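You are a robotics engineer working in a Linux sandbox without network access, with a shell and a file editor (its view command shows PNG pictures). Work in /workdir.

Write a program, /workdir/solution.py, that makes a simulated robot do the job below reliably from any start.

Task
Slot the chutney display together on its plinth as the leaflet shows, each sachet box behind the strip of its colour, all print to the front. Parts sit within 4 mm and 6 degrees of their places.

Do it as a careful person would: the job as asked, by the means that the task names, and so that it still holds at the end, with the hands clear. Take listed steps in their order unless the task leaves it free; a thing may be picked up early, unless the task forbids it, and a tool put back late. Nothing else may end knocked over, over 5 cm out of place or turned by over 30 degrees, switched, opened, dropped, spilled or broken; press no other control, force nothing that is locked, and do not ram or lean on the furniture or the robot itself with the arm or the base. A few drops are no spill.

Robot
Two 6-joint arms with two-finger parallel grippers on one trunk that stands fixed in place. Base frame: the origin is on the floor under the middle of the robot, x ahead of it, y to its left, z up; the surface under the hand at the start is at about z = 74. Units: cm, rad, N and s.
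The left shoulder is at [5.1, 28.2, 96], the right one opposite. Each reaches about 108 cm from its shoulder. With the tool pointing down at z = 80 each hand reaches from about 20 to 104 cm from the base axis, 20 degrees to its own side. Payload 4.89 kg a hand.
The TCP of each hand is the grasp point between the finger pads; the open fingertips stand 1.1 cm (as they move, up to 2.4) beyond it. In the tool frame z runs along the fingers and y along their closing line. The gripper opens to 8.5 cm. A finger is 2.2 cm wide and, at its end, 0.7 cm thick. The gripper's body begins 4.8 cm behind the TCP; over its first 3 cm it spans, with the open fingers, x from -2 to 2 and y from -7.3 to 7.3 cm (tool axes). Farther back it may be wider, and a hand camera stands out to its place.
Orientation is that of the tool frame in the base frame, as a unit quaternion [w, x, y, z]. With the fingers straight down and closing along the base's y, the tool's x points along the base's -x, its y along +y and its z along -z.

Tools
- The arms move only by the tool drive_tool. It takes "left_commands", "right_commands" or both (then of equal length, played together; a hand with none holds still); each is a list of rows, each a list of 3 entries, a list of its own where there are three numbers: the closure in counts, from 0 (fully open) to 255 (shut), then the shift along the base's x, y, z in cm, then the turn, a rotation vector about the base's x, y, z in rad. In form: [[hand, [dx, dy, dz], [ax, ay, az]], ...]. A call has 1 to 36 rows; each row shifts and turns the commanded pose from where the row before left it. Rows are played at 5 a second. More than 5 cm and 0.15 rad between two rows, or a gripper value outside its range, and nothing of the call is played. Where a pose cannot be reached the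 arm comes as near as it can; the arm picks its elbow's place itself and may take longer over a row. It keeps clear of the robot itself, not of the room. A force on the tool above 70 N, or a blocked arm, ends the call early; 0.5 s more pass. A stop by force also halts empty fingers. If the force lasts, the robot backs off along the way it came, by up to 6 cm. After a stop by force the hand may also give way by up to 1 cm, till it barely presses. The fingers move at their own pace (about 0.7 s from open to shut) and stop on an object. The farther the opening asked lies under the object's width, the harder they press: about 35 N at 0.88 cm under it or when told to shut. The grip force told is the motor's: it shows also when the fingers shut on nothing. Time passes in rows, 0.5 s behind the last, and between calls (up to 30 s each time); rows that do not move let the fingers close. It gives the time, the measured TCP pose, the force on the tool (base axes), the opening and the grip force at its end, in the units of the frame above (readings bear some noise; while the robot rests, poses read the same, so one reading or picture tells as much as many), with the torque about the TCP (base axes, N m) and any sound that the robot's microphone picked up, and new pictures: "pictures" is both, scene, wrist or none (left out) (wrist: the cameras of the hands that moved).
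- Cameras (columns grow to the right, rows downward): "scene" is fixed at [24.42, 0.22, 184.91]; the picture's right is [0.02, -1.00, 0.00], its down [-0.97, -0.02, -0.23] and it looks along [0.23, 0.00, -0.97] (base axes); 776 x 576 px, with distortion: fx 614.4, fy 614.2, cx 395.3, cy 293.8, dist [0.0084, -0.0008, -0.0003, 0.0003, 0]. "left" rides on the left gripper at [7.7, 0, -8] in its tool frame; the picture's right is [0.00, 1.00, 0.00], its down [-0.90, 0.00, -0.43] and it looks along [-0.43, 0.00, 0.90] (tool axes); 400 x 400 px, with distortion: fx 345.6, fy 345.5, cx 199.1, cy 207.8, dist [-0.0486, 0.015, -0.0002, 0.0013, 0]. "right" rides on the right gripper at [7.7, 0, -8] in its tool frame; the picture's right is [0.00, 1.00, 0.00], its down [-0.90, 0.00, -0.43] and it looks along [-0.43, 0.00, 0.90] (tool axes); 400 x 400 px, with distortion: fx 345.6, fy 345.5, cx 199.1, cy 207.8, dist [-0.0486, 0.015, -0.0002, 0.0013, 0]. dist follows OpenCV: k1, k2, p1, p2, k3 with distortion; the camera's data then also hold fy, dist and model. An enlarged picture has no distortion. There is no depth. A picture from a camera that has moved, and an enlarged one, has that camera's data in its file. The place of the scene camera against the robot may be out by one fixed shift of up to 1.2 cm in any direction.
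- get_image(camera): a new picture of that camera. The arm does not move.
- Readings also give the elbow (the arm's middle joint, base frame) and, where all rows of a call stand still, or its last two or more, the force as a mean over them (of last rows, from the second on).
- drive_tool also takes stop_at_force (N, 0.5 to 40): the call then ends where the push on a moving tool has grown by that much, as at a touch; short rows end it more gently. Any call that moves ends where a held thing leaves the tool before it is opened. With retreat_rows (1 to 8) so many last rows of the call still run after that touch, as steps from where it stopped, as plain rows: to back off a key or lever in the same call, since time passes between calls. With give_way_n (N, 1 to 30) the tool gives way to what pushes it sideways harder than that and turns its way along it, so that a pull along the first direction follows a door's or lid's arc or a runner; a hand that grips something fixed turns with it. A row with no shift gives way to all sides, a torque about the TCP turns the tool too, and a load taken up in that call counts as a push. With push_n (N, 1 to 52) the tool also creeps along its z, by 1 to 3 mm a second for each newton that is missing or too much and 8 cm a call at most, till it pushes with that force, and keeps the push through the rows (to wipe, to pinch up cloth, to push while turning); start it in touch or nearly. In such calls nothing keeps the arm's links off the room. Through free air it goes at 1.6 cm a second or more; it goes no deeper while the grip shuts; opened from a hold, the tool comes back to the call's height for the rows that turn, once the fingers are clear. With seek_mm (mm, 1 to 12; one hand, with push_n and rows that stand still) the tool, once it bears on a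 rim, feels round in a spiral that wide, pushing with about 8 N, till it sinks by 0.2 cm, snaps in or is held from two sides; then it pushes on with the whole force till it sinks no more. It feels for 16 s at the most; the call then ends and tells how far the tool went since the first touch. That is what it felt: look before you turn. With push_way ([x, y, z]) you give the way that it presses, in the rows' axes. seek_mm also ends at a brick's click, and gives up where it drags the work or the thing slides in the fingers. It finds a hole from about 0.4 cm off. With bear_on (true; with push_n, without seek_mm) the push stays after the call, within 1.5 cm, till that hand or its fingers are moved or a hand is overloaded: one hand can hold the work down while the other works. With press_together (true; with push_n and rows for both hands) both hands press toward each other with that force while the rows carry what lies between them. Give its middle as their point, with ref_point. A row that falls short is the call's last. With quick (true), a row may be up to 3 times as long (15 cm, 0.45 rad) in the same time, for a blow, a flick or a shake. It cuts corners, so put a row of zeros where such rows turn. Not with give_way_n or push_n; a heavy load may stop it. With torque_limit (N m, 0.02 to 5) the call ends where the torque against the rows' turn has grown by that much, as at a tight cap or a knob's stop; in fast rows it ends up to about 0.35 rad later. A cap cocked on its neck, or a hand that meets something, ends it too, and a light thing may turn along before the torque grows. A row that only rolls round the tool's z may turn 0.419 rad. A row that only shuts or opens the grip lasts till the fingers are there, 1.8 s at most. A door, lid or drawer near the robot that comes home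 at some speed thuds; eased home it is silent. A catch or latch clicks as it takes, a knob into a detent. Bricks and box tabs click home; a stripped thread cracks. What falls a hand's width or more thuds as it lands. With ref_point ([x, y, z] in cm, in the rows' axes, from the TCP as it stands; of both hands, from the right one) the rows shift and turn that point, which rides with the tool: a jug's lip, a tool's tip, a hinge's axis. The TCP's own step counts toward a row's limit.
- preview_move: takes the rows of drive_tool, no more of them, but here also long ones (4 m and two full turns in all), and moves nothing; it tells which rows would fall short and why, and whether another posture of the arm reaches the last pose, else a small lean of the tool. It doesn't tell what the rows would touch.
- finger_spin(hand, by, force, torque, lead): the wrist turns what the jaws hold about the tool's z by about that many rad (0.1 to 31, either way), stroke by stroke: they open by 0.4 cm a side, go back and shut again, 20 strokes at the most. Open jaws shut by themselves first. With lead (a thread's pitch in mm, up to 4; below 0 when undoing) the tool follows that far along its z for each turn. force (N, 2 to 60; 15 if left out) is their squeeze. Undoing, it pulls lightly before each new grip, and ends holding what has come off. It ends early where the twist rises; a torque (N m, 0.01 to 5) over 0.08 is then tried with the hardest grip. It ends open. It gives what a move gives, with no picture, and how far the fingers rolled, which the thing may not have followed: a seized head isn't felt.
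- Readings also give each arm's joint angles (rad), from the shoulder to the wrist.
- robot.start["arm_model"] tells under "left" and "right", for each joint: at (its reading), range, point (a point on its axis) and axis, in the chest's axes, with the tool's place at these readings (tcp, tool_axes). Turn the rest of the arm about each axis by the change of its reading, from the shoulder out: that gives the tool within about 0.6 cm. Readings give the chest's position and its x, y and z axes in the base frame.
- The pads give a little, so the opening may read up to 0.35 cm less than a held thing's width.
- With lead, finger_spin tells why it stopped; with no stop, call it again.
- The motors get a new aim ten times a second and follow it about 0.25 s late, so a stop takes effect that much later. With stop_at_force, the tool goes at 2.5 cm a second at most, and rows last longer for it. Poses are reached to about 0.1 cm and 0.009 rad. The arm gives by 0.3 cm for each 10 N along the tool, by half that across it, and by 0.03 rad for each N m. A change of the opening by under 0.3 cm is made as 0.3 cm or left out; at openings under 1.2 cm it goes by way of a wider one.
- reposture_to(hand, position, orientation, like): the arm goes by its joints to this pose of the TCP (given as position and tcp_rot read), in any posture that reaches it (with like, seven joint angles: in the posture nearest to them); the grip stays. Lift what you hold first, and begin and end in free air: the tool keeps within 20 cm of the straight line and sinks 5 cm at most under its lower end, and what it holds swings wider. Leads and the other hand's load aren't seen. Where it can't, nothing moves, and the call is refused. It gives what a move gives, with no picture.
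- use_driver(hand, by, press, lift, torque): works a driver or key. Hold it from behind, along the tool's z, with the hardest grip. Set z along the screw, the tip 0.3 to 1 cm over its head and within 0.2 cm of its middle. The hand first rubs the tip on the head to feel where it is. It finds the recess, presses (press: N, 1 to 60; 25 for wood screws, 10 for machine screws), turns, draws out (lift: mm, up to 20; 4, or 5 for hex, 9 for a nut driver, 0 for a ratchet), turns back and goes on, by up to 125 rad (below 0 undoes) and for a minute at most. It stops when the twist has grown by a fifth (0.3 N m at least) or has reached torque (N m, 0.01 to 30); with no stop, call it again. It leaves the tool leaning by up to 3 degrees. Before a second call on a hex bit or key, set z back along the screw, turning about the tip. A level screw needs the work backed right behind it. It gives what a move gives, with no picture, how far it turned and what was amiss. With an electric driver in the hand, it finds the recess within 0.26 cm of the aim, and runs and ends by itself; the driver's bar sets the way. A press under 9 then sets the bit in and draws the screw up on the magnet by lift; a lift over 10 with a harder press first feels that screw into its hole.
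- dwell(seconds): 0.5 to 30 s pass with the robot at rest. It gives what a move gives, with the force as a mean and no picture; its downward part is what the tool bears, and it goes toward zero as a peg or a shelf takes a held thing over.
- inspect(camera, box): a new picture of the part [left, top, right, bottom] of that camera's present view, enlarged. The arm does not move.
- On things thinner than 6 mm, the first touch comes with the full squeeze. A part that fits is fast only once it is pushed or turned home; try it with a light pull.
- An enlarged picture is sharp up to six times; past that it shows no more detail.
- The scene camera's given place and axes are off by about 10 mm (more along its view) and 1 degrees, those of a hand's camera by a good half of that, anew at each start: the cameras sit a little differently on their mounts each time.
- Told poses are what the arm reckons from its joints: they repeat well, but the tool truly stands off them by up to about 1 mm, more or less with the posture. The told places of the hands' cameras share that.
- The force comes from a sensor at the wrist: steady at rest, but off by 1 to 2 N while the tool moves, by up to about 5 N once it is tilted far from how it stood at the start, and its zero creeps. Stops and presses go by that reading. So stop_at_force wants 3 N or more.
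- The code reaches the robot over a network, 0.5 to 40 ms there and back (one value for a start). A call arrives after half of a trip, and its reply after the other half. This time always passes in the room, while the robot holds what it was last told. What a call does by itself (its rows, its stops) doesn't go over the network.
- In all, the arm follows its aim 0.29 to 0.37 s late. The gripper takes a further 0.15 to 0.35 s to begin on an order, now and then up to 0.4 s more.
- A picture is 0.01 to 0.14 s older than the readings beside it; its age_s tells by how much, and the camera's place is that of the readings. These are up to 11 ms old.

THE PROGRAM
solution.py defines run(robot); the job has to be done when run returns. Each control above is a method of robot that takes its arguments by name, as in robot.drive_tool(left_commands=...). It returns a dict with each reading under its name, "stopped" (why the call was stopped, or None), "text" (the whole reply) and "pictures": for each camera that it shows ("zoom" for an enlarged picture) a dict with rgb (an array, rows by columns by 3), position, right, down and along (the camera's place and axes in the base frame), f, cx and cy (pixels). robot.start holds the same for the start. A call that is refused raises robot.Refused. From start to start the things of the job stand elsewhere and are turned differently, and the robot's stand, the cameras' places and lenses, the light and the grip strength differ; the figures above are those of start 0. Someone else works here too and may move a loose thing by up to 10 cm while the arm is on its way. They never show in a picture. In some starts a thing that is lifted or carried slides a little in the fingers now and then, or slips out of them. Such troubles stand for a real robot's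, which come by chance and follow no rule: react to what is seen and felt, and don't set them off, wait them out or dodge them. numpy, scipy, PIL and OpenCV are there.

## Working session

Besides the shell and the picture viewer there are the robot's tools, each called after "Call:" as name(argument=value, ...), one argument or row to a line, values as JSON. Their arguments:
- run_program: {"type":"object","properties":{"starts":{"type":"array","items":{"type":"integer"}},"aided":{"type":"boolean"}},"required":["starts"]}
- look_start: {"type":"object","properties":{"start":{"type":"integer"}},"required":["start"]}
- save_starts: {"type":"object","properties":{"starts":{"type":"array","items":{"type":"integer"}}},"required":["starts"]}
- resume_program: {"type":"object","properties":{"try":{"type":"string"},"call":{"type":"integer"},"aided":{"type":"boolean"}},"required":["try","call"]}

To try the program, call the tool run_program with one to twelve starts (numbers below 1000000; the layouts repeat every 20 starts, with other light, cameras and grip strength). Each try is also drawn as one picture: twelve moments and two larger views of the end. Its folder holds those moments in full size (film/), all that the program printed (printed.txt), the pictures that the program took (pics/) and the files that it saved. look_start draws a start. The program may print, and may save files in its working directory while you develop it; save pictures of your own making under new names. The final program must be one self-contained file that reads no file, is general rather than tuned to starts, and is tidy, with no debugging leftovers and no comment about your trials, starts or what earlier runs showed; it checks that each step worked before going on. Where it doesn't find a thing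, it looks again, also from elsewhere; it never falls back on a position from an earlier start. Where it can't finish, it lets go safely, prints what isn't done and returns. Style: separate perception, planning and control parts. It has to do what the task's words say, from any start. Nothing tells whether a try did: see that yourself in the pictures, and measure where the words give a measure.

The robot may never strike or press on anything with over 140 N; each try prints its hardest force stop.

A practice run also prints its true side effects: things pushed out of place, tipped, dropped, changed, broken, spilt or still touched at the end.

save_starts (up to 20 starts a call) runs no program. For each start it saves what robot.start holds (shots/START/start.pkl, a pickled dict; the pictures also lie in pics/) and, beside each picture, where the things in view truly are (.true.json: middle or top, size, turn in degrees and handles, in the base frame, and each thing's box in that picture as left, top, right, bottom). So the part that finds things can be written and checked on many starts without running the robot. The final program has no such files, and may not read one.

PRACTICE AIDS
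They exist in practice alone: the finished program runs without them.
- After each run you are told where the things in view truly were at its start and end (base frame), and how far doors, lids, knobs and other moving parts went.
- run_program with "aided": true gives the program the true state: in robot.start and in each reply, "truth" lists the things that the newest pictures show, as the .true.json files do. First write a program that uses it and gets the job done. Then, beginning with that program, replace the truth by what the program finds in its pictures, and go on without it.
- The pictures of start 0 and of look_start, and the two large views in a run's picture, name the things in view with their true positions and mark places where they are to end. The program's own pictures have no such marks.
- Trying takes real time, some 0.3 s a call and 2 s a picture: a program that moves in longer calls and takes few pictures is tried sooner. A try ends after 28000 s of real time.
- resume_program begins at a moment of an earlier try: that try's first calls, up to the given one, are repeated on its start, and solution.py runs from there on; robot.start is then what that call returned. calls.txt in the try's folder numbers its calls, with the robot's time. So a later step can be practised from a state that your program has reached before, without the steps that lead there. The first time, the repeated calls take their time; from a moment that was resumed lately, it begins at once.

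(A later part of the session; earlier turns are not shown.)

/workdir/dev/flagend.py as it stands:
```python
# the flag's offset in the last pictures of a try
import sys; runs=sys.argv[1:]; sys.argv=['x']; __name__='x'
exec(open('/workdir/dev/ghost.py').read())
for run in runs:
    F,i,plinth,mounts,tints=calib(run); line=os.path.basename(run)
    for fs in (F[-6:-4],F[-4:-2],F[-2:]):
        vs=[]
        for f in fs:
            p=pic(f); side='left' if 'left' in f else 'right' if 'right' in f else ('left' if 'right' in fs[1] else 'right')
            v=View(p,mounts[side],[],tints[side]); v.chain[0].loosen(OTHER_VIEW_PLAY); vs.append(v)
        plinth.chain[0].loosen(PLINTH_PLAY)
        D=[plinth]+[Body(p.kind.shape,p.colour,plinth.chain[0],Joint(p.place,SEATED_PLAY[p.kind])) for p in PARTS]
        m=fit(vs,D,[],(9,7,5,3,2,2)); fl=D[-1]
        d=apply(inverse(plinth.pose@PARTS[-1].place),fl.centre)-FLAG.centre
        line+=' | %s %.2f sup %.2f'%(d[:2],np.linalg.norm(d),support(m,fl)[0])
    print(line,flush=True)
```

```bash
cd /workdir && cat src/60_job.py
```

```text
# ======================================================================================
# The job
# ======================================================================================

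TABLE_GUESS = 74.0
FIRST_BACK = 70.0     # the greatest x to which an arm may come till the kit has been seen
BEHIND_PLINTH, BEHIND_KIT = 27.0, 10.0  # and from then on
CLEAR_HEIGHT = 24.0   # over the table: an empty hand travels at least this high
SURVEY_HEIGHT = 40.0
SURVEY_SPOTS = ((44, -5), (36, -32), (36, 30), (54, -40), (56, 30), (26, -5), (26, 26), (70, 34),
                (66, -28), (26, -35), (44, 10), (62, 0), (44, -52), (44, 48))
CALIBRATION_VIEWS = ((0, 25, 42), (0, 2, 34), (-70, 24, 37), (40, 24, 37), (-25, 42, 42))  # heading, slant, distance
HANDOVER_SPOTS = ((46, 0), (54, 0), (38, 0))
HEAVIEST_PART = 3.5
DRAG_FORCE = 4.0
ATTEMPTS, FLAG_ATTEMPTS, SHOVES = 10, 16, 5
NUDGES = ((0, 0), (0, 0), (0.12, 0), (-0.12, 0), (0, -0.12), (0, 0.12))
FLAG_REST = pose((0, -0.1, 0.03), (-0.005, 0.014, 0))  # from its place: leaning lightly on the walls of its hole

# How far things may be from where they are expected: three shifts and three turns.
PLINTH_PLAY = (0.25, 0.25, 0.15, 0.0005, 0.0005, 0.008)
SEATED_PLAY = {
    RIBS: (0.04, 0.03, 0.02, 0.012, 0.001, 0.002),
    BOXES: (0.15, 0.1, 0.03, 0.002, 0.002, 0.008),
    FLAGS: (0.05, 0.05, 0.03, 0.03, 0.03, 0.008),
    **dict.fromkeys(CROSSPIECES, (0.15, 0.1, 0.03, 0.015, 0.002, 0.008)),
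}
UNSEATED_PLAY = (0.4, 0.4, 0.4, 0.04, 0.04, 0.04)
OWN_VIEW_PLAY = (0.02, 0.02, 0.04, 0.0005, 0.0005, 0.0005)
OTHER_VIEW_PLAY = (0.12, 0.12, 0.12, 0.002, 0.002, 0.002)
HANDOVER_PLAY = (0.3, 0.3, 0.3, 0.02, 0.02, 0.02)


class PlinthMoved(Setback):
    """The display is not where it was."""


@dataclass(eq=False)
class Stray:
    """A part that is neither in its holder nor known to be in its place."""
    part: Part
    body: Body        # where it was last known to be
    home: np.ndarray  # where it stood in its holder
    views: list = ()  # those that show it there; none while it is lost


class Job:
    """What is known of the table, and the steps that build the display."""

    def __init__(self, robot):
        readings = dict(robot.start)
        self.left, self.right = (Arm(robot, readings, name) for name in ("left", "right"))
        self.plinth = self.stand = self.sides = self.front = None
        self.back = FIRST_BACK
        self.loose, self.strays = [], []
        self.placed, self.homes = {}, {}
        self.setbacks, self.tried = 0, []  # with the present part

    # ---- What stands where ----

    @property
    def table(self):
        return self.plinth.pose[2, 3] if self.plinth else TABLE_GUESS

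    @property
    def display(self):
        return ([self.plinth] if self.plinth else []) + list(self.placed.values())

    @property
    def scene(self):
        return self.display + self.loose + [stray.body for stray in self.strays if stray.views]

    @property
    def floor(self):
        """The height under which a looking hand does not go."""
        return max([self.table + CLEAR_HEIGHT] + [body.corners[:, 2].max() + 2 for body in self.scene])

    @property
    def all_located(self):
        return not self.missing() and all(stray.views for stray in self.strays)

    def loose_like(self, part):
        return list(filter(part.looks_like, self.loose))

    def site(self, body):
        """The room for a hand that works on the body."""
        others = [other for other in self.scene + [self.stand] if other and other is not body]
        return Site(self.table, self.sides, self.front, self.back, nearest_first(others, body.centre))

    def near(self, body):
        """The loose body and its neighbours."""
        return [other for other in self.loose if np.linalg.norm(other.centre - body.centre) < 9]

    def missing(self):
        """For each sort of part that is still needed but not located, one such part and their number."""
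        needed, in_hand = {}, [arm.load.part for arm in (self.left, self.right) if arm.load]
        for part in PARTS:
            if part not in self.placed and part not in in_hand:
                needed.setdefault((part.kind, part.colour), []).append(part)
        known = self.loose + [stray.body for stray in self.strays]
        counts = [(parts[0], len(parts) - sum(map(parts[0].looks_like, known))) for parts in needed.values()]
        return [(part, count) for part, count in counts if count > 0]

    def rib_offsets(self, part):
        """How far each rib is out, through its lean and its play, where the part meets it."""
        _, y, z = part.place[:3, 3]
        points = [np.array([x, y, z + part.kind.entry]) for x in RIB_PLACES]
        return np.array([apply(self.placed[rib].chain[1].T @ inverse(rib.place), point) - point
                         for rib, point in zip(PARTS, points)])

    def place_of(self, part):
        """Where the part belongs now: what the ribs carry goes with them."""
        if part.kind in (RIBS, FLAGS) or len(self.placed) < len(RIB_PLACES):
            return self.plinth.pose @ part.place
        offsets = self.rib_offsets(part)
        return self.plinth.pose @ shifted(part.place, (offsets.min(0) + offsets.max(0)) * (0.5, 0.5, 0))

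    # ---- Getting about ----

    def other(self, arm):
        return self.right if arm is self.left else self.left

    def path_to(self, arm, goal):
        top = highest_near(arm.aim[:3, 3], goal[:3, 3], 12, self.scene)
        lowest = swept(hand_points(0), arm.aim, goal)[:, 2].min()
        return route(arm.aim, goal, max(self.table + CLEAR_HEIGHT, top + 2) + 0.6 - lowest)

    def travel(self, arm, goals):
        """Takes an empty hand to the first of the poses that it can reach and that has room behind it."""
        for goal in goals:
            if reach_ahead(goal, FULLY_OPEN) > self.back:
                continue
            if np.all(np.abs(difference(goal, arm.aim)) < (0.15,) * 3 + (0.015,) * 3):
                return
            self.make_room(self.other(arm), goal, 19)
            path = self.path_to(arm, goal)
            if arm.can_reach(path):
                return arm.go(path)
        raise OutOfReach(f"the {arm.name} arm could not reach")

    def descend(self, arm, goal):
        """Takes an empty hand to over the goal, and down to it with care."""
        self.make_room(self.other(arm), goal)
        arm.go(self.path_to(arm, goal)[:2])
        if not arm.move([goal], APPROACH, guard=6):
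            raise Setback("the hand touched something on its way down")

    def arms_for(self, spot):
        """Both arms, the one on the spot's side first."""
        beside = spot[1] - self.plinth.centre[1]
        left = spot[1] > 5 if abs(beside) < 17 else beside > 0
        return (self.left, self.right) if left else (self.right, self.left)

    def park(self, arm):
        arm.go(self.path_to(arm, tool_pose((42, 46 * arm.side, self.table + SURVEY_HEIGHT))))

    def make_room(self, arm, spot, distance=34):
        """Parks an empty hand that is near the spot or beyond it."""
        offset = arm.aim[:2, 3] - spot[:2, 3]
        if not arm.load and (np.linalg.norm(offset) < distance or offset[1] * arm.side < 0):
            self.park(arm)

    def look(self, arm, points=None):
        other = self.other(arm)
        screens = [arm.outline(), other.outline(), Body(CAMERA, None, Joint(other.pose))]
        return View(arm.picture(points), arm.mount, screens, arm.tint)

    def survey_views(self):
        """Yields views of the table from one spot after the other."""
        for x, y in SURVEY_SPOTS:
            arm = self.left if y > 0 else self.right
            goal = tool_pose((min(x, self.back - 10), y, self.table + SURVEY_HEIGHT))
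            self.make_room(self.other(arm), goal, 28)
            if arm.can_reach(self.path_to(arm, goal)):
                self.travel(arm, [goal])
                arm.set_opening(FULLY_OPEN)
                yield self.look(arm)

    def views_round(self, spot):
        """Views of a spot on the table from all round."""
        arm, other = self.arms_for(spot)
        self.make_room(other, pose(spot), 45)
        arm.set_opening(FULLY_OPEN)
        views = []
        for heading in np.radians((-120, -60, 0, 60, 120)):
            with contextlib.suppress(OutOfReach):
                self.travel(arm, [viewpoint(spot + 3 * UP, heading, np.radians(slant), 42, self.floor)
                                  for slant in (30, 18)])
                views.append(self.look(arm))
        return views

    # ---- Finding things ----

    def set_up(self):
        """Finds the plinth and calibrates both hand cameras on it."""
        for arm in (self.left, self.right):
            self.travel(arm, [tool_pose((44, 22 * arm.side, self.table + SURVEY_HEIGHT))])
        for view in self.survey_views():
            self.plinth = find_plinth(view, TABLE_GUESS)
            if self.plinth:
                self.back = self.plinth.centre[0] + BEHIND_PLINTH
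                if all(self.calibrate(arm) for arm in (self.right, self.left)):
                    return
            self.plinth, self.back = None, FIRST_BACK
        raise Setback("the plinth was not found")

    def calibrate(self, arm):
        self.make_room(self.other(arm), self.plinth.pose, 45)
        views = []
        for heading, slant, distance in CALIBRATION_VIEWS:
            target = apply(self.plinth.pose, (0, 0, PLINTH_TOP))
            self.travel(arm, [viewpoint(target, np.radians(heading * arm.side + turn), np.radians(slant), distance,
                                        self.floor) for turn in (0, 20, -20, 45, -45)])
            views.append(self.look(arm))
        self.travel(arm, [tool_pose(self.plinth.pose[:3, 3] + (3, 0, PLINTH_TOP + 6))])
        views.append(self.look(arm))
        arm.mount.T = np.eye(4)
        arm.tint = np.median([view.tint for view in views], axis=0)
        ok = calibrate(views, arm.mount, self.plinth)  #DEV
        log("calibrated", arm.name, ok, difference(np.eye(4), arm.mount.T), show(self.plinth)); return ok  #DEV
        return calibrate(views, arm.mount, self.plinth)

    def search(self, view):
        """Adds the missing parts that the view shows to the loose ones."""
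        while found := find(view, self.missing(), self.table, self.scene):
            self.loose += found
        log("search: missing", [(p.name, n) for p, n in self.missing()])  #DEV

    def survey(self, part=None):
        """Looks over the table till this part, or else every part, is located."""
        for view in self.survey_views():
            self.search(view)
            if not self.missing() or (part and self.loose_like(part)):
                return

    def resurvey(self, spot):
        """Forgets the loose parts round a spot and finds them anew. Those that no longer stand count as strays."""
        forgotten = [body for body in self.loose if np.linalg.norm(body.centre - spot) < 32]
        self.loose = [body for body in self.loose if body not in forgotten]
        self.survey()
        for part, count in self.missing():
            for body in nearest_first(filter(part.looks_like, forgotten), spot)[:count]:
                self.strays.append(Stray(part, body, body.pose))

    def mislaid(self, part, body, sign="it was no longer where it had been seen"):
        """The setback for a loose body that is not as it was seen. After an earlier setback it counts as a stray."""
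        if self.setbacks:
            self.loose.remove(body)
            self.strays.append(Stray(part, body, body.pose))
        self.resurvey(body.centre)
        return Setback(sign)

    def inspect(self, arm, part, body):
        """Looks at a loose part afresh, measures it and reads which way its print faces. Returns the view.

        A tread has no print and counts as facing like the plinth. After repeated setbacks it looks from elsewhere.
        """
        arm.set_opening(FULLY_OPEN)
        self.make_room(self.other(arm), body.pose)
        goals = inspection_poses(body, self.floor)
        self.travel(arm, goals[self.setbacks // 2:] + goals)
        if self.missing():
            self.search(self.look(arm))
        near = self.near(body)
        view = self.look(arm, np.vstack([other.corners for other in near]))
        found = refit([view], near, self.scene, (12, 8, 5, 3, 2))
        log("inspect", show(body), body in found, len(found), len(near))  #DEV
        if body not in found:
            raise self.mislaid(part, body)
        if body.shape.print_area and not face_print_forward(view, body, self.scene):
            raise Setback("its print could not be made out")
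        if body.shape is TREAD and body.pose[:3, 0] @ self.plinth.pose[:3, 0] < 0:
            body.chain[0].T = body.pose @ HALF_TURN
        return view

    def leads(self, stray):
        """Yields spots where a stray part may lie: under where it was last, then wherever its colour shows."""
        yield stray.body.centre
        for view in self.survey_views():
            spots = patches_of(view, stray.part.colour, self.scene, self.table)
            spots.sort(key=lambda spot: np.linalg.norm(spot - stray.body.centre))
            yield from (spot for spot in spots if spot[0] < self.back)

    def relocate(self, stray, spot, again=True):
        """Looks for a stray part from all round a spot, and again from round the part if it lies well off that."""
        spot = np.r_[spot[:2], self.table]
        views = self.views_round(spot)
        if len(views) < 2:
            return
        if stray.part.kind in BOARDS:
            self.stand = find_stand(views, stray.home, stray.part.colour, self.stand, self.table, self.scene)
        obstacles = self.site(stray.body).obstacles
        keep("locate", stray.part, stray.body.pose, views, obstacles, spot, _TRUTH)  #DEV
        body = locate(views, stray.part, stray.body.pose, obstacles, spot)
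        log("LOCATED", stray.part.name, body and show(body), body and truth_error(self, body))  #DEV
        if body is None:
            return
        stray.body = body
        if again and np.linalg.norm((body.centre - spot)[:2]) > 12:
            return self.relocate(stray, body.centre, again=False)
        stray.views = views
        near = [other for other in self.loose if np.linalg.norm(other.centre - body.centre) < 16]
        for other in near:
            other.chain[0].loosen(lies_loose(other.shape))
        fit(views, near + [body], obstacles, (7, 5, 3, 2))
        dump("relocate", views[::2], [Matches(v, b, obstacles, 2) for v in views[::2] for b in near + [body]])  #DEV

    def seek(self, stray):
        """Finds out how a stray part lies. One that has landed in its place is added to the display."""
        stray.views, searched = [], []
        for spot in self.leads(stray):
            if all(np.linalg.norm((spot - other)[:2]) > 12 for other in searched):
                searched.append(spot)
                self.relocate(stray, spot)
            if stray.views or len(searched) == ATTEMPTS:
< truncated lines 318-578 >
...d.part.kind.sunk + 3))
            self.put_down(arm, [load.home])
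        else:
            self.carry(arm, raised(load.origin, 2))

    def make_way(self, arm, strip):
        """Moves the header one slot away from a strip in the stand if it leaves the hand no room there."""
        header = next(part for part in PARTS if part.kind is HEADERS)
        for body in [body for body in filter(header.looks_like, self.scene) if crowds(body, strip)]:
            if body in self.loose:
                self.pick(arm, header, body)
                mishap(self, arm, "carry", [raised(arm.aim, 2)] * 2)  #DEV
            else:
                arm = self.rescue(header, next(stray for stray in self.strays if stray.body is body))
                self.carry(arm, raised(arm.load.home, 5))
            home = arm.load.home
            away = home[:3, 1] * np.sign(home[:3, 1] @ (home[:3, 3] - strip.centre))
            self.put_down(arm, [shifted(home, STAND_PITCH * away), home])
            if not self.loose_like(header):
                raise Setback("the header did not go into another slot of the stand")

    # ---- Setting down ----

    def posts(self, arm, part):
        return watching_poses(arm.side, part, self.place_of(part), yaw_of(self.plinth.pose), self.floor)

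    def watch(self, arm, part, skip=0):
        """Sends the free arm to where it sees the part's place, leaving out the first few such posts."""
        arm.set_opening(FULLY_OPEN)
        self.travel(arm, self.posts(arm, part)[skip:])

    def measure(self, arm, part, body):
        """Fits the display and a body by its place to both cameras' views. Returns whether the body is borne out.

        Where it is not, the other arm looks again from elsewhere.
        """
        watcher, plinth, joint = self.other(arm), self.plinth.chain[0], body.chain[1]
        expected = plinth.T, joint.T
        display_seen = False
        for skip in range(3):
            if skip:
                self.watch(watcher, part, skip)
            views = [self.look(watcher, np.vstack([body.corners, self.plinth.corners])), self.look(arm)]
            for view, play in zip(views, (OTHER_VIEW_PLAY, OWN_VIEW_PLAY)):
                view.chain[0].loosen(play)
            plinth.loosen(PLINTH_PLAY)
            keep("measure", views, body, self.display, self.scene, _TRUTH)  #DEV
            matches = fit_with_display(views, body, self.display, self.scene)
            dump("measure", views, matches); log("   support", ["%.2f/%d" % support(matches, b, view=v) for b in (body, self.plinth) for v in views], "slip", pose6(inverse(joint.prior) @ joint.T), "plinth", pose6(inverse(plinth.prior) @ plinth.T), "view", pose6(inverse(views[0].chain[0].prior) @ views[0].chain[0].T)[:22])  #DEV
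            log("   display %.2f" % support(matches, *self.display, view=views[0])[0], "cover %.2f" % coverage(views[0], body, self.scene), truth_error(self, body), "print", body.shape.print_area and print_share(views[0], body, self.scene))  #DEV
            if support(matches, *self.display, view=views[0])[0] > 0.55:
                display_seen = True
                if confirmed(views[:1], matches, body, self.scene):
                    if min(agrees(views[:1], body, self.scene) for agrees in (print_agrees, label_agrees)) < -0.5:
                        raise Setback("its print was the wrong way round")
                    return True
            plinth.T, joint.T = expected
            log("NOTE not borne out")  #DEV
        if not display_seen:
            raise PlinthMoved("the plinth was no longer where it had been")
        return False

    def measure_load(self, arm):
        arm.check_load()
        if not self.measure(arm, arm.load.part, arm.load.body):
            raise Setback("it could not be made out in the hand")

    def line_up(self, arm, nudge):
        """Corrects the load's pose till it hovers over its place. Returns the tool's poses for the way in."""
        part, body = arm.load.part, arm.load.body
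        for _ in range(5):
            self.measure_load(arm)
            way = [self.place_of(part) @ pose((*nudge, 0)) @ stage for stage in way_in(part.kind)]
            hover = way[0]
            miss = difference(hover, body.pose)
            log("line up", part.name, pose6(inverse(hover) @ body.pose), "ribs", self.rib_offsets(part)[:, 0] if part.kind not in (RIBS, FLAGS) else "")  #DEV
            tool = hover @ inverse(arm.load.in_hand)
            arm.move(up_and_over(arm.aim, tool), APPROACH, guard=6)
            if np.linalg.norm(miss[:3]) < 0.5 and np.linalg.norm(miss[3:]) < 0.025:
                tool = arm.carrying(arm.load.in_hand, hover)
                return [stage @ inverse(hover) @ tool for stage in way]
        raise Setback("it could not be lined up with its place")

    def seat(self, arm):
        """Lowers the load into its place, trying again where it catches."""
        part, body = arm.load.part, arm.load.body
        kind = part.kind
        for nudge in NUDGES:
            hover, near, *way = self.line_up(arm, nudge)
            level = way[-1][2, 3] + 0.4
            if arm.move([hover, near], APPROACH, guard=6):
                arm.move(way, CREEP, guard=kind.push)
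                log("lowered", part.name, "%.2f" % (arm.pose[2, 3] - level + 0.3), arm.readings[f"{arm.name}_contact_force"], arm.readings[f"{arm.name}_wrist_torque"])  #DEV
                if kind in (HEADERS, FLAGS) and arm.pose[2, 3] > level and arm.holding:
                    arm.feel_in(kind.push)
            arm.check_load()
            if arm.pose[2, 3] < level and self.measure(arm, part, body):
                log("seated?", pose6(inverse(self.place_of(part)) @ body.pose))  #DEV
                if sits(body, self.place_of(part)):
                    return
            engaged = arm.pose[2, 3] < way[-1][2, 3] + 0.8 * kind.entry
            if kind in CROSSPIECES and engaged and self.ease(arm):
                return
            log("NOTE again")  #DEV
            arm.move([raised(arm.aim, hover[2, 3] - arm.aim[2, 3])], APPROACH, guard=25)
        raise Setback("it would not go into its place")

    def ease(self, arm):
        """Loosens the fingers round a load that has caught on the ribs, as it would drag these along if lifted so.

        Returns whether it has then dropped into its place. If not, it is gripped again.
        """
        part = arm.load.part
        arm.set_opening(arm.load.grasp.width + part.kind.slack)
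        arm.wait(0.5)
        body = self.standing(part)
        if self.measure(arm, part, body) and sits(body, self.place_of(part)):
            log("EASED in", pose6(inverse(self.place_of(part)) @ body.pose))  #DEV
            return True
        log("EASED not in", pose6(inverse(self.place_of(part)) @ body.pose))  #DEV
        arm.squeeze()
        arm.check_load()
        return False

    def standing(self, part):
        """A body for the part as it stands on its own, about at its place."""
        play = SEATED_PLAY[FLAGS] if part.kind is FLAGS else UNSEATED_PLAY
        return Body(part.kind.shape, part.colour, self.plinth.chain[0], Joint(part.place, play))

    def settle_flag(self, arm):
        """Opens the fingers round the seated flag. Where it tips within the play of its hole, it is stood up again."""
        part, grasp, home = arm.load.part, arm.load.grasp, arm.load.home
        for chances, nudge in zip(reversed(range(FLAG_ATTEMPTS)), itertools.cycle(NUDGES)):
            goal = self.place_of(part) @ pose((*nudge, 0)) @ FLAG_REST
            erect = shifted(goal, (arm.load.body.pose - goal)[:3, 3])
            arm.move([T @ inverse(arm.load.in_hand) for T in (erect, raised(erect, 0.2), raised(goal, 0.3))],
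                     CREEP, guard=12)
            arm.move([arm.carrying(arm.load.in_hand, goal)], CREEP, guard=12)
            log("stood up", pose6(inverse(self.place_of(arm.load.part)) @ arm.pose @ arm.load.in_hand), arm.force, arm.readings[f"{arm.name}_wrist_torque"])  #DEV
            arm.set_opening(FLAGS.width + FLAGS.slack)
            arm.wait(4)
            flag = self.standing(part)
            seen = self.measure(arm, part, flag)
            log("free", seen, pose6(inverse(self.place_of(part)) @ flag.pose))  #DEV
            offset = np.linalg.norm(flag.centre - apply(self.place_of(part), FLAG.centre))
            if not (chances and seen) or offset < (0.24 if chances > FLAG_ATTEMPTS / 2 else 0.3):
                return
            arm.move([flag.pose @ grasp.grip], CREEP, guard=4)
            arm.grip(part, grasp, home)
            self.measure_load(arm)

    def accept(self, arm, stray):
        """Adds a part to the display if it sits in its place on its own. Returns whether it does."""
        part, body = stray.part, self.standing(stray.part)
        seen = self.measure(arm, part, body)
        log("PLACED", part.name, seen, pose6(inverse(self.place_of(part)) @ body.pose))  #DEV
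        if not seen or not sits(body, self.place_of(part)):
            return False
        body.chain[1].spread = np.array(SEATED_PLAY[part.kind])
        self.placed[part], self.homes[part] = body, stray.home
        self.strays.remove(stray)
        return True

    def review(self):
        """Looks the display over from both sides. Parts that have left their places count as strays."""
        corners = np.vstack([body.corners for body in self.display])
        views = []
        for arm in (self.left, self.right):
            self.watch(arm, PARTS[-3])
            views.append(self.look(arm, corners))
            views[-1].chain[0].loosen(OTHER_VIEW_PLAY)
        self.plinth.chain[0].loosen(PLINTH_PLAY)
        matches = fit(views, self.display, self.scene, (7, 5, 3, 2))
        dump("review", views, matches)  #DEV
        for part, body in list(self.placed.items()):
            log("   review", part.name, "%.2f/%d" % support(matches, body), pose6(inverse(self.place_of(part)) @ body.pose), sits(body, self.place_of(part)))  #DEV
            in_place = support(matches, body)[0] > 0.5 and sits(body, self.place_of(part))
            if part.kind not in (RIBS, TREADS) and not in_place:
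                del self.placed[part]
                self.strays.append(Stray(part, Body(body.shape, body.colour, Joint(body.pose)), self.homes[part]))

    # ---- The whole ----

    def can_wait(self, stray, part):
        """Whether a stray that gives trouble can be left for later, as another can go into the part's place."""
        way = [raised(self.place_of(part), height) for height in (0, 3, 6)]
        return (self.setbacks > 1 and self.loose_like(part)
                and all(gap(part.kind.shape, T, stray.body.shape, stray.body.pose) > 0.5 for T in way))

    def take(self, part, swap_arms):
        """Takes a part of this sort, a stray one first. Returns the arm that holds it."""
        for stray in self.strays:
            if stray.views and part.looks_like(stray.body) and not self.can_wait(stray, part):
                return self.rescue(part, stray)
        body = self.choose(part)
        arm, watcher = self.arms_for(body.centre)[::-1 if swap_arms else 1]
        if part.kind is STRIPS:
            self.make_way(arm, body)
        if np.linalg.norm(self.posts(watcher, part)[0][:2, 3] - body.centre[:2]) > 36:
            self.watch(watcher, part)
        self.pick(arm, part, body)
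        return arm

    def install(self, part, swap_arms):
        checkpoint(self, part.name)  #DEV
        for stray in list(self.strays):
            if not stray.views or part.looks_like(stray.body):
                self.seek(stray)
        if part in self.placed:
            return
        arm = self.take(part, swap_arms)
        self.carry(arm, self.place_of(part) @ way_in(part.kind)[0])
        self.watch(self.other(arm), part)
        self.seat(arm)
        if part.kind is FLAGS:
            self.settle_flag(arm)
        if not self.accept(arm, self.let_go(arm)):
            raise Setback("it did not sit in its place after letting go")

    def get_clear(self, arm):
        """Raises an empty hand out of the work. Where the robot itself is in the way, it edges away from that."""
        for _ in range(ATTEMPTS):
            if arm.move([raised(arm.aim, max(self.floor + 3 - arm.aim[2, 3], 0))], CARRY, guard=10):
                return
            arm.move([shifted(arm.aim, (1.5, 1.5 * arm.side, 0.5))], APPROACH, guard=6)

    def recover(self):
        """Leaves both hands empty and clear of the work. What cannot be put back is lowered till it touches."""
        for arm in (self.left, self.right):
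            if not arm.load and arm.aim[2, 3] < self.floor - 2:
                arm.move([backed(arm.aim, 6)], APPROACH, guard=8)
            if arm.load:
                with contextlib.suppress(Setback):
                    self.put_back(arm)
            if arm.load and arm.holding:
                arm.move([raised(arm.aim, self.table - arm.load.body.corners[:, 2].min())], APPROACH, guard=4)
            if arm.load:
                self.let_go(arm)
            self.get_clear(arm)

    def persist(self, part):
        """Installs the part, starting afresh after each setback."""
        self.setbacks, self.tried, swap_arms = 0, [], False
        while part not in self.placed:
            try:
                self.install(part, swap_arms)
            except (Setback, ValueError) as setback:  # the latter where a fit has no solution
                log("SETBACK", part.name, setback)  #DEV
                trouble(self, part, setback)  #DEV
                self.setbacks += 1
                self.recover()
                if self.setbacks == ATTEMPTS:
                    raise Setback(f"the {part.name} failed, as {setback}")
                if isinstance(setback, PlinthMoved):
                    self.follow_plinth()
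                swap_arms ^= isinstance(setback, OutOfReach)

    def take_stock(self):
        """Finds the plinth and the parts, and notes how far they spread."""
        self.set_up()
        self.survey()
        self.stand = full_stand(self.loose, self.table)
        log("stand", self.stand and self.stand.centre)  #DEV
        x, y, _ = np.vstack([body.corners for body in self.scene]).T
        self.sides = y.min() - 3, y.max() + 3
        self.front, self.back = x.min() + 3, max(self.back, x.max() + BEHIND_KIT)

    def build(self):
        """Installs all parts, and again those that a last look finds out of place."""
        for part in PARTS:
            self.persist(part)
        self.review()
        for part in PARTS:
            self.persist(part)


def run(robot):
    job = Job(robot)
    try:
        job.take_stock()
        job.build()
        print("The display is built.")
    except Setback as setback:
        print(f"Stopped: {setback}.")
        print("Not in place:", ", ".join(part.name for part in PARTS if part not in job.placed))
    for arm in (job.left, job.right):
        with contextlib.suppress(Setback):
            job.park(arm)
```

Call:
run_program(
  starts=[51,52,53,54,55,56],
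)

```text
start 51: the program ran to its end; ended at 788 s after 534 calls; force stops 0; side effects: none; picture: runs/067_start51/film.png
truly, at the start (base frame, cm): display plinth middle [64.8, 8.3, 75.2], turned -89.0 degrees; stepped rib middle [77.5, 40.3, 84.0], turned -84.0 degrees; stepped rib middle [82.5, 40.8, 84.0], turned -84.0 degrees; stepped rib middle [87.5, 41.3, 84.0], turned -84.0 degrees; display tread middle [46.5, -21.9, 75.6], turned -81.0 degrees; orange front strip middle [62.6, 38.6, 77.6], turned -84.0 degrees; mango sachet box middle [70.3, -17.0, 76.8], turned -92.0 degrees; display tread middle [54.7, -20.6, 75.6], turned -81.0 degrees; green front strip middle [67.6, 39.2, 77.6], turned -84.0 degrees; mint sachet box middle [46.7, 11.5, 76.8], turned -54.0 degrees; display tread middle [62.9, -19.3, 75.6], turned -81.0 degrees; purple front strip middle [57.7, 38.1, 77.6], turned -84.0 degrees; date sachet box middle [76.5, -15.3, 76.8], turned -87.0 degrees; red header board middle [72.6, 39.7, 81.1], turned -84.0 degrees; star flag middle [74.8, -30.1, 85.2], turned -77.0 degrees; coriander sauce bottle middle [56.2, -44.2, 84.2], turned -55.0 degrees
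truly, at the end (base frame, cm): display plinth middle [64.8, 8.3, 75.2], turned -89.0 degrees; stepped rib middle [64.7, 15.9, 83.9], turned 1.0 degrees; stepped rib middle [64.8, 8.3, 83.9], turned 1.0 degrees; stepped rib middle [64.9, 0.9, 83.9], turned 1.0 degrees; display tread middle [58.5, 8.2, 80.6], turned -89.0 degrees; orange front strip middle [55.8, 8.3, 79.8], turned -89.0 degrees; mango sachet box middle [58.5, 8.4, 83.7], turned -89.0 degrees; display tread middle [64.5, 8.3, 85.1], turned -89.0 degrees; green front strip middle [61.8, 8.3, 84.3], turned -89.0 degrees; mint sachet box middle [64.5, 8.3, 88.2], turned -89.0 degrees; display tread middle [70.5, 8.4, 89.6], turned -89.0 degrees; purple front strip middle [67.8, 8.4, 88.8], turned -89.0 degrees; date sachet box middle [70.5, 8.4, 92.7], turned -89.0 degrees; red header board middle [73.8, 8.4, 95.9], turned -89.0 degrees; star flag middle [58.6, -3.7, 85.2], turned -89.0 degrees; coriander sauce bottle middle [56.2, -44.2, 84.2], turned -55.0 degrees
The display is built.

start 52: the program ran to its end; ended at 872 s after 589 calls; force stops 0; side effects: none; picture: runs/067_start52/film.png
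truly, at the start (base frame, cm): display plinth middle [62.7, -1.4, 75.2], turned -95.0 degrees; stepped rib middle [77.0, 33.5, 84.0], turned -90.0 degrees; stepped rib middle [82.0, 33.4, 84.0], turned -90.0 degrees; stepped rib middle [87.0, 33.4, 84.0], turned -90.0 degrees; display tread middle [47.1, -32.3, 75.6], turned -92.0 degrees; orange front strip middle [62.0, 33.6, 77.6], turned -90.0 degrees; mango sachet box middle [72.0, -25.7, 76.8], turned -96.0 degrees; display tread middle [55.4, -32.5, 75.6], turned -92.0 degrees; green front strip middle [67.0, 33.5, 77.6], turned -90.0 degrees; mint sachet box middle [46.4, -3.8, 76.8], turned -92.0 degrees; display tread middle [63.7, -32.8, 75.6], turned -92.0 degrees; purple front strip middle [57.0, 33.6, 77.6], turned -90.0 degrees; date sachet box middle [77.5, -27.0, 76.8], turned -90.0 degrees; red header board middle [72.0, 33.5, 81.1], turned -90.0 degrees; star flag middle [72.6, -40.0, 85.2], turned -55.0 degrees; tread rest middle [55.4, -32.5, 74.7], turned -92.0 degrees
truly, at the end (base frame, cm): display plinth middle [62.6, -1.4, 75.2], turned -95.0 degrees; stepped rib middle [63.3, 6.1, 83.9], turned -5.0 degrees; stepped rib middle [62.6, -1.4, 83.9], turned -5.0 degrees; stepped rib middle [61.9, -8.9, 83.9], turned -5.0 degrees; display tread middle [56.4, -0.8, 80.6], turned -95.0 degrees; orange front strip middle [53.7, -0.6, 79.8], turned -95.0 degrees; mango sachet box middle [56.4, -0.8, 83.7], turned -95.0 degrees; display tread middle [62.4, -1.4, 85.1], turned -95.0 degrees; green front strip middle [59.7, -1.1, 84.3], turned -95.0 degrees; mint sachet box middle [62.2, -1.4, 88.2], turned -95.0 degrees; display tread middle [68.3, -2.0, 89.6], turned -95.0 degrees; purple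 front strip middle [65.6, -1.7, 88.8], turned -95.0 degrees; date sachet box middle [68.3, -2.0, 92.7], turned -95.0 degrees; red header board middle [71.6, -2.3, 95.9], turned -95.0 degrees; star flag middle [55.2, -12.5, 85.2], turned -95.0 degrees; coriander sauce bottle middle [56.2, -54.2, 84.2], turned -55.0 degrees
The display is built.

start 53: the program ran to its end; ended at 868 s after 573 calls; force stops 0; side effects: none; picture: runs/067_start53/film.png
truly, at the start (base frame, cm): display plinth middle [56.3, -0.5, 75.2], turned -93.0 degrees; stepped rib middle [58.2, 29.2, 84.0], turned -106.0 degrees; stepped rib middle [63.0, 27.9, 84.0], turned -106.0 degrees; stepped rib middle [67.8, 26.5, 84.0], turned -106.0 degrees; display tread middle [37.7, -28.6, 75.6], turned -98.0 degrees; orange front strip middle [43.8, 33.4, 77.6], turned -106.0 degrees; mango sachet box middle [62.9, -24.7, 76.8], turned -89.0 degrees; display tread middle [45.9, -29.7, 75.6], turned -98.0 degrees; green front strip middle [48.6, 32.0, 77.6], turned -106.0 degrees; mint sachet box middle [38.0, -4.9, 76.8], turned 113.0 degrees; display tread middle [54.2, -30.8, 75.6], turned -98.0 degrees; purple front strip middle [39.0, 34.8, 77.6], turned -106.0 degrees; date sachet box middle [67.5, -27.0, 76.8], turned -90.0 degrees; red header board middle [53.4, 30.6, 81.1], turned -106.0 degrees; star flag middle [62.1, -40.7, 85.2], turned -77.0 degrees; coriander sauce bottle middle [53.8, -54.2, 84.2], turned -140.0 degrees
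truly, at the end (base frame, cm): display plinth middle [56.2, -0.6, 75.2], turned -93.0 degrees; stepped rib middle [56.6, 6.9, 83.9], turned -3.0 degrees; stepped rib middle [56.2, -0.6, 83.9], turned -3.0 degrees; stepped rib middle [55.9, -8.1, 83.9], turned -3.0 degrees; display tread middle [49.9, -0.3, 80.6], turned -92.0 degrees; orange front strip middle [47.3, -0.1, 79.8], turned -93.0 degrees; mango sachet box middle [49.9, -0.2, 83.7], turned -93.0 degrees; display tread middle [55.9, -0.6, 85.1], turned -92.0 degrees; green front strip middle [53.2, -0.4, 84.3], turned -93.0 degrees; mint sachet box middle [55.9, -0.5, 88.2], turned -92.0 degrees; display tread middle [61.9, -0.9, 89.6], turned -92.0 degrees; purple front strip middle [59.2, -0.7, 88.8], turned -93.0 degrees; date sachet box middle [61.9, -0.8, 92.7], turned -93.0 degrees; red header board middle [65.2, -1.0, 95.9], turned -93.0 degrees; star flag middle [49.3, -12.3, 85.2], turned -93.0 degrees; coriander sauce bottle middle [46.2, -54.2, 84.2], turned -55.0 degrees
The display is built.

start 54: the program ran to its end; ended at 794 s after 560 calls; force stops 0; side effects: none; picture: runs/067_start54/film.png
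truly, at the start (base frame, cm): display plinth middle [65.5, 9.1, 75.2], turned -91.0 degrees; stepped rib middle [69.3, 37.5, 84.0], turned -88.0 degrees; stepped rib middle [74.3, 37.6, 84.0], turned -88.0 degrees; stepped rib middle [79.3, 37.8, 84.0], turned -88.0 degrees; display tread middle [45.9, -16.7, 75.6], turned -98.0 degrees; orange front strip middle [54.3, 37.0, 77.6], turned -88.0 degrees; mango sachet box middle [71.8, -14.0, 76.8], turned -88.0 degrees; display tread middle [54.1, -17.8, 75.6], turned -98.0 degrees; green front strip middle [59.3, 37.2, 77.6], turned -88.0 degrees; mint sachet box middle [47.3, 13.1, 76.8], turned -93.0 degrees; display tread middle [62.3, -18.9, 75.6], turned -98.0 degrees; purple front strip middle [49.3, 36.9, 77.6], turned -88.0 degrees; date sachet box middle [76.7, -17.7, 76.8], turned -90.0 degrees; red header board middle [64.3, 37.3, 81.1], turned -88.0 degrees; star flag middle [72.3, -30.4, 85.2], turned -68.0 degrees; tread rest middle [54.1, -17.8, 74.7], turned -98.0 degrees
truly, at the end (base frame, cm): display plinth middle [62.6, 8.1, 75.2], turned -91.0 degrees; stepped rib middle [62.7, 15.6, 83.9], turned -1.0 degrees; stepped rib middle [62.6, 8.1, 83.9], turned -1.0 degrees; stepped rib middle [62.5, 0.6, 83.9], turned -1.0 degrees; display tread middle [56.3, 8.2, 80.6], turned -91.0 degrees; orange front strip middle [53.6, 8.2, 79.8], turned -91.0 degrees; mango sachet box middle [56.3, 8.2, 83.7], turned -91.0 degrees; display tread middle [62.3, 8.1, 85.1], turned -91.0 degrees; green front strip middle [59.6, 8.1, 84.3], turned -91.0 degrees; mint sachet box middle [62.3, 8.0, 88.2], turned -91.0 degrees; display tread middle [68.3, 8.0, 89.6], turned -91.0 degrees; purple front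 strip middle [65.6, 8.0, 88.8], turned -91.0 degrees; date sachet box middle [68.3, 8.0, 92.7], turned -91.0 degrees; red header board middle [71.6, 7.9, 95.9], turned -91.0 degrees; star flag middle [56.2, -3.9, 85.2], turned -91.0 degrees; coriander sauce bottle middle [56.2, -44.2, 84.2], turned -55.0 degrees
The display is built.

start 55: the program ran to its end; ended at 775 s after 527 calls; force stops 0; side effects: none; picture: runs/067_start55/film.png
truly, at the start (base frame, cm): display plinth middle [57.5, -4.1, 75.2], turned -94.0 degrees; stepped rib middle [60.1, 27.2, 84.0], turned -101.0 degrees; stepped rib middle [65.0, 26.3, 84.0], turned -101.0 degrees; stepped rib middle [69.9, 25.4, 84.0], turned -101.0 degrees; display tread middle [42.5, -34.3, 75.6], turned -101.0 degrees; orange front strip middle [45.4, 30.0, 77.6], turned -101.0 degrees; mango sachet box middle [67.5, -29.5, 76.8], turned -88.0 degrees; display tread middle [50.7, -35.8, 75.6], turned -101.0 degrees; green front strip middle [50.3, 29.1, 77.6], turned -101.0 degrees; mint sachet box middle [41.3, 0.5, 76.8], turned -103.0 degrees; display tread middle [58.9, -37.3, 75.6], turned -101.0 degrees; purple front strip middle [40.4, 30.9, 77.6], turned -101.0 degrees; date sachet box middle [72.5, -32.0, 76.8], turned -90.0 degrees; red header board middle [55.2, 28.1, 81.1], turned -101.0 degrees; star flag middle [68.5, -45.3, 85.2], turned -76.0 degrees; board stand middle [55.2, 28.1, 75.0], turned -101.0 degrees
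truly, at the end (base frame, cm): display plinth middle [57.5, -4.1, 75.2], turned -94.0 degrees; stepped rib middle [58.0, 3.3, 83.9], turned -4.0 degrees; stepped rib middle [57.5, -4.1, 83.9], turned -4.0 degrees; stepped rib middle [57.0, -11.6, 83.9], turned -4.0 degrees; display tread middle [51.2, -3.8, 80.6], turned -94.0 degrees; orange front strip middle [48.6, -3.6, 79.8], turned -93.0 degrees; mango sachet box middle [51.2, -3.7, 83.7], turned -94.0 degrees; display tread middle [57.2, -4.1, 85.1], turned -94.0 degrees; green front strip middle [54.5, -3.9, 84.3], turned -94.0 degrees; mint sachet box middle [57.3, -4.0, 88.2], turned -94.0 degrees; display tread middle [63.1, -4.5, 89.6], turned -94.0 degrees; purple front strip middle [60.5, -4.3, 88.8], turned -94.0 degrees; date sachet box middle [63.2, -4.5, 92.7], turned -93.0 degrees; red header board middle [66.5, -4.7, 95.9], turned -94.0 degrees; star flag middle [50.5, -15.9, 85.2], turned -94.0 degrees; coriander sauce bottle middle [51.2, -59.2, 84.2], turned -55.0 degrees
The display is built.

start 56: the program ran to its end; ended at 796 s after 545 calls; force stops 0; side effects: none; picture: runs/067_start56/film.png
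truly, at the start (base frame, cm): display plinth middle [60.3, -5.8, 75.2], turned -93.0 degrees; stepped rib middle [60.9, 24.1, 84.0], turned -84.0 degrees; stepped rib middle [65.9, 24.7, 84.0], turned -84.0 degrees; stepped rib middle [70.9, 25.2, 84.0], turned -84.0 degrees; display tread middle [40.0, -33.1, 75.6], turned -88.0 degrees; orange front strip middle [46.0, 22.5, 77.6], turned -84.0 degrees; mango sachet box middle [65.6, -30.3, 76.8], turned -94.0 degrees; display tread middle [48.3, -32.8, 75.6], turned -88.0 degrees; green front strip middle [51.0, 23.0, 77.6], turned -84.0 degrees; mint sachet box middle [42.2, -7.9, 76.8], turned -61.0 degrees; display tread middle [56.6, -32.4, 75.6], turned -88.0 degrees; purple front strip middle [41.0, 21.9, 77.6], turned -84.0 degrees; date sachet box middle [72.5, -32.0, 76.8], turned -90.0 degrees; red header board middle [56.0, 23.6, 81.1], turned -84.0 degrees; star flag middle [64.5, -46.4, 85.2], turned -104.0 degrees; tread rest middle [48.3, -32.8, 74.7], turned -88.0 degrees
truly, at the end (base frame, cm): display plinth middle [60.2, -5.9, 75.2], turned -93.0 degrees; stepped rib middle [60.6, 1.6, 83.9], turned -3.0 degrees; stepped rib middle [60.2, -5.9, 83.9], turned -3.0 degrees; stepped rib middle [59.8, -13.4, 83.9], turned -3.0 degrees; display tread middle [54.0, -5.5, 80.6], turned -93.0 degrees; orange front strip middle [51.3, -5.3, 79.8], turned -93.0 degrees; mango sachet box middle [53.7, -5.4, 83.7], turned -93.0 degrees; display tread middle [60.0, -5.8, 85.1], turned -93.0 degrees; green front strip middle [57.2, -5.7, 84.3], turned -93.0 degrees; mint sachet box middle [60.0, -5.8, 88.2], turned -93.0 degrees; display tread middle [65.9, -6.1, 89.6], turned -93.0 degrees; purple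 front strip middle [63.2, -6.0, 88.8], turned -93.0 degrees; date sachet box middle [65.9, -6.1, 92.7], turned -93.0 degrees; red header board middle [69.2, -6.3, 95.9], turned -93.0 degrees; star flag middle [53.3, -17.4, 85.2], turned -93.0 degrees; coriander sauce bottle middle [51.2, -59.2, 84.2], turned -55.0 degrees
The display is built.
```

View /workdir/runs/067_start53/film.png

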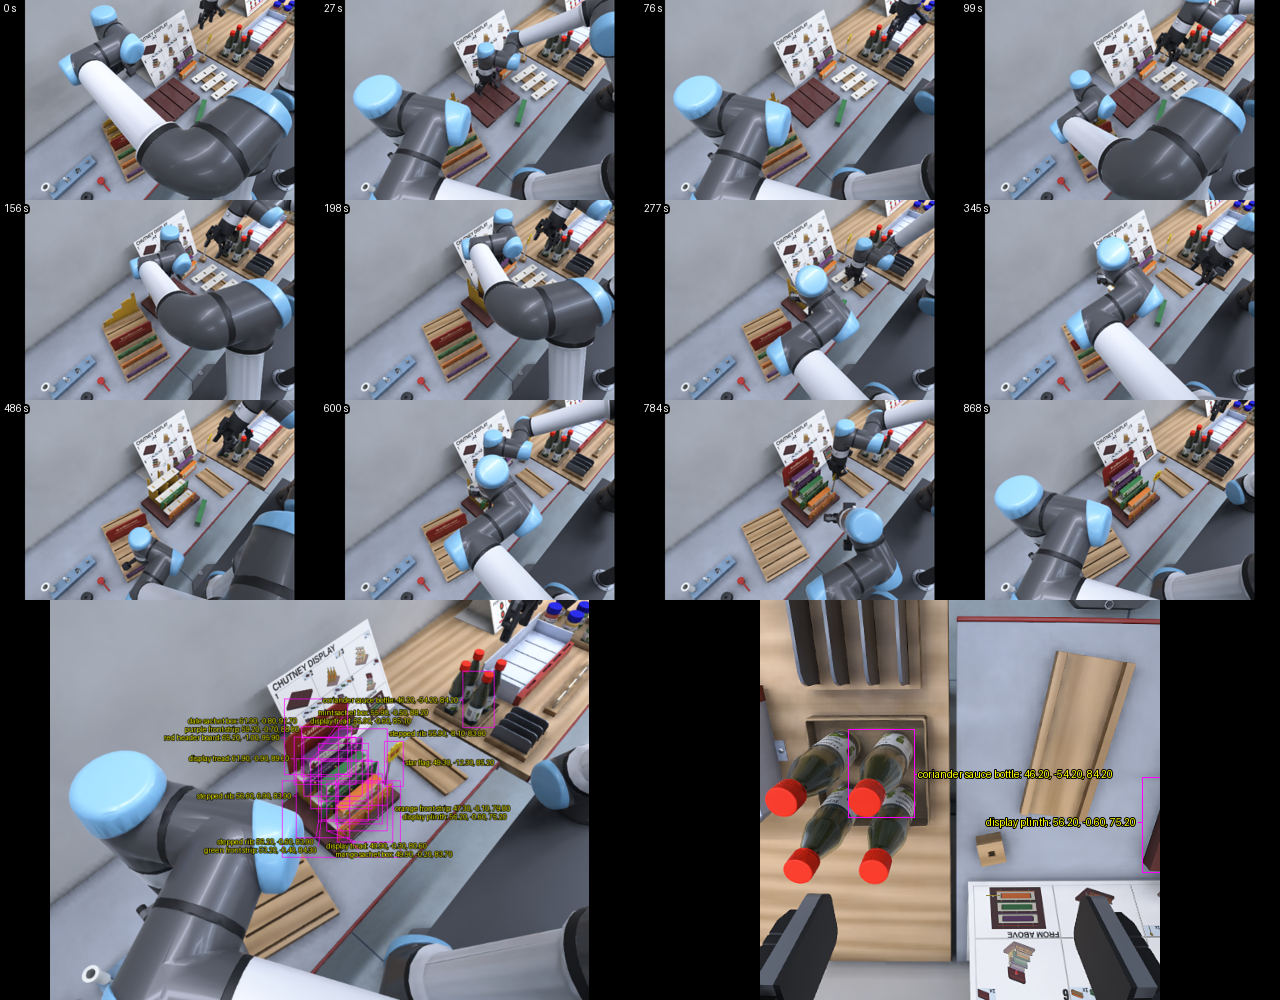

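View /workdir/runs/067_start54/film.png

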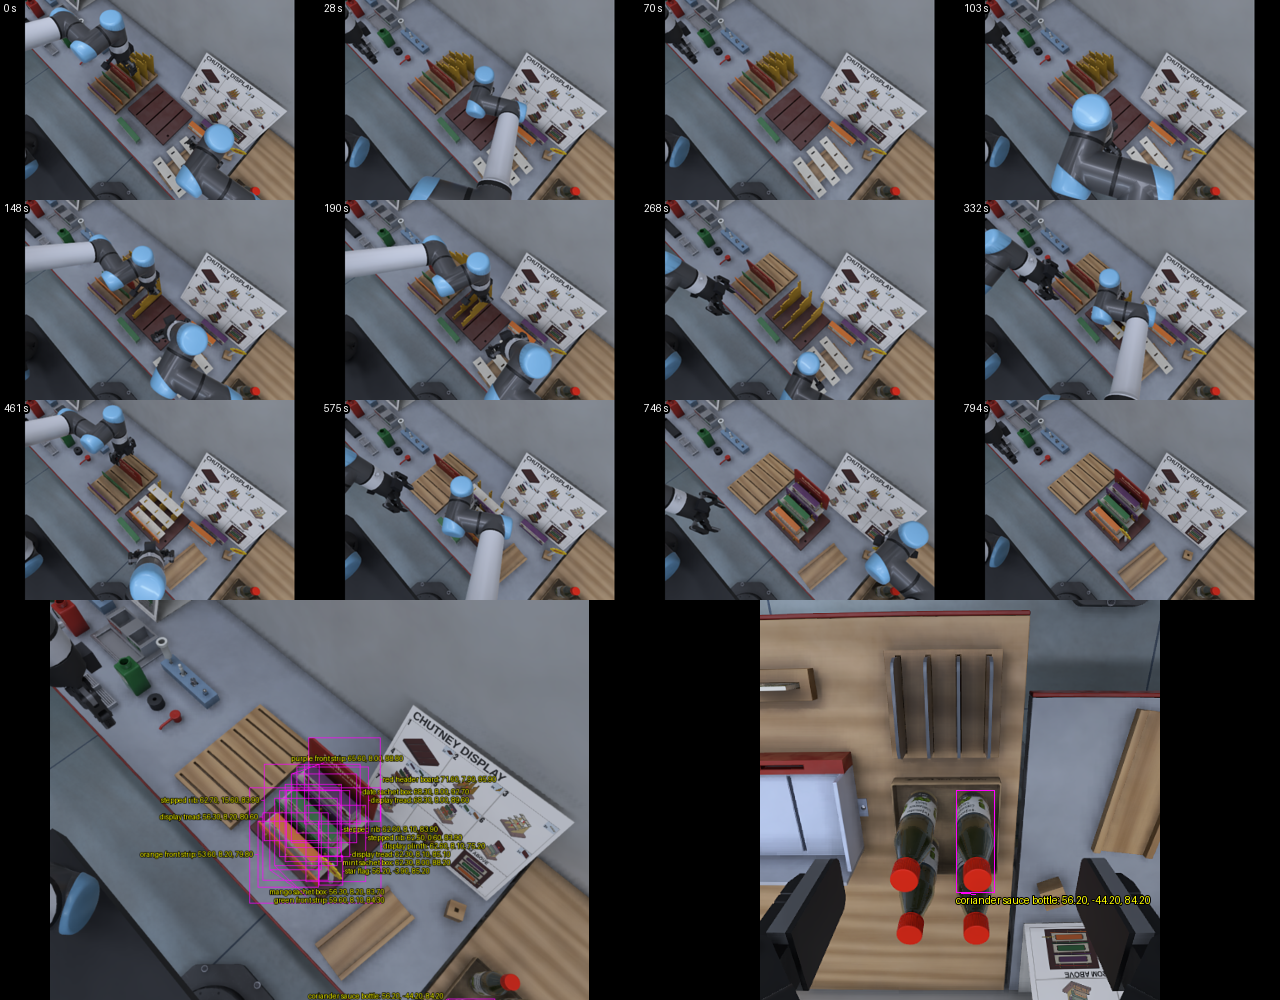

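```bash
cd /workdir && cat dev/check.py | head -60; ls runs/067_start54 runs/067_start54/film; python3 dev/flagend.py runs/067_*
```

```text
import re,sys,numpy as np
# reads 'START: end line' text; prints each part's worst offset from its place in the plinth's frame
PL={'display tread':[(0,-6.3,5.4),(0,-0.3,9.9),(0,5.7,14.4)],'stepped rib':[(-7.5,0,8.7),(0,0,8.7),(7.5,0,8.7)],
'orange front strip':[(0,-9,4.55)],'green front strip':[(0,-3,9.05)],'purple front strip':[(0,3,13.55)],
'mango sachet box':[(0,-6.3,8.45)],'mint sachet box':[(0,-0.3,12.95)],'date sachet box':[(0,5.7,17.45)],'red header board':[(0,9,20.65)],'star flag':[(12,-6.15,9.95)]}
for line in sys.stdin:
    if ':' not in line: continue
    tag,rest=line.split(':',1)
    T=[(n.strip(),np.array(eval(c)),float(y)) for n,c,y in re.findall(r'([a-z ]+) middle (\[.*?\]), turned (\S+)',rest)]
    _,p,yaw=T[0]; best=None
    for dy in np.linspace(-.5,.5,11):
        a=np.radians(yaw+dy); R=np.array([[np.cos(a),np.sin(a),0],[-np.sin(a),np.cos(a),0],[0,0,1]])
        e=[(min(np.linalg.norm(R@(c-p)-q) for q in PL[n]),n,abs((y-yaw-90*(n=='stepped rib')+180)%360-180)) for n,c,y in T if n in PL]
        s=sum(x[0]**2 for x in e)
        if best is None or s<best[0]: best=(s,e)
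    e=best[1]; print(tag,len(e),'parts; worst %.2f cm (%s); worst turn %.0f'%(*max(e)[:2],max(x[2] for x in e)))
runs/067_start54:
calls.txt
film
film.png
pics
printed.txt
solution.py

runs/067_start54/film:
00_0s.png
01_28s.png
02_70s.png
03_103s.png
04_148s.png
05_190s.png
06_268s.png
07_332s.png
08_461s.png
09_575s.png
10_746s.png
11_794s.png
067_start51 | [-0.06 -0.2 ] 0.22 sup 0.80 | [-0.04 -0.2 ] 0.20 sup 0.87 | [-0.02 -0.22] 0.22 sup 0.89
067_start52 | [0.02 0.15] 0.16 sup 0.49 | [-0.29 -0.16] 0.33 sup 0.92 | [-0.29 -0.17] 0.33 sup 0.82
067_start53 | [ 0.13 -0.13] 0.19 sup 0.85 | [ 0.13 -0.13] 0.19 sup 0.87 | [ 0.11 -0.13] 0.17 sup 0.81Traceback (most recent call last):
  File "/workdir/dev/flagend.py", line 5, in <module>
    F,i,plinth,mounts,tints=calib(run); line=os.path.basename(run)
    ^^^^^^^^^^^^^^^^^^^^^^^
TypeError: cannot unpack non-iterable NoneType object
```

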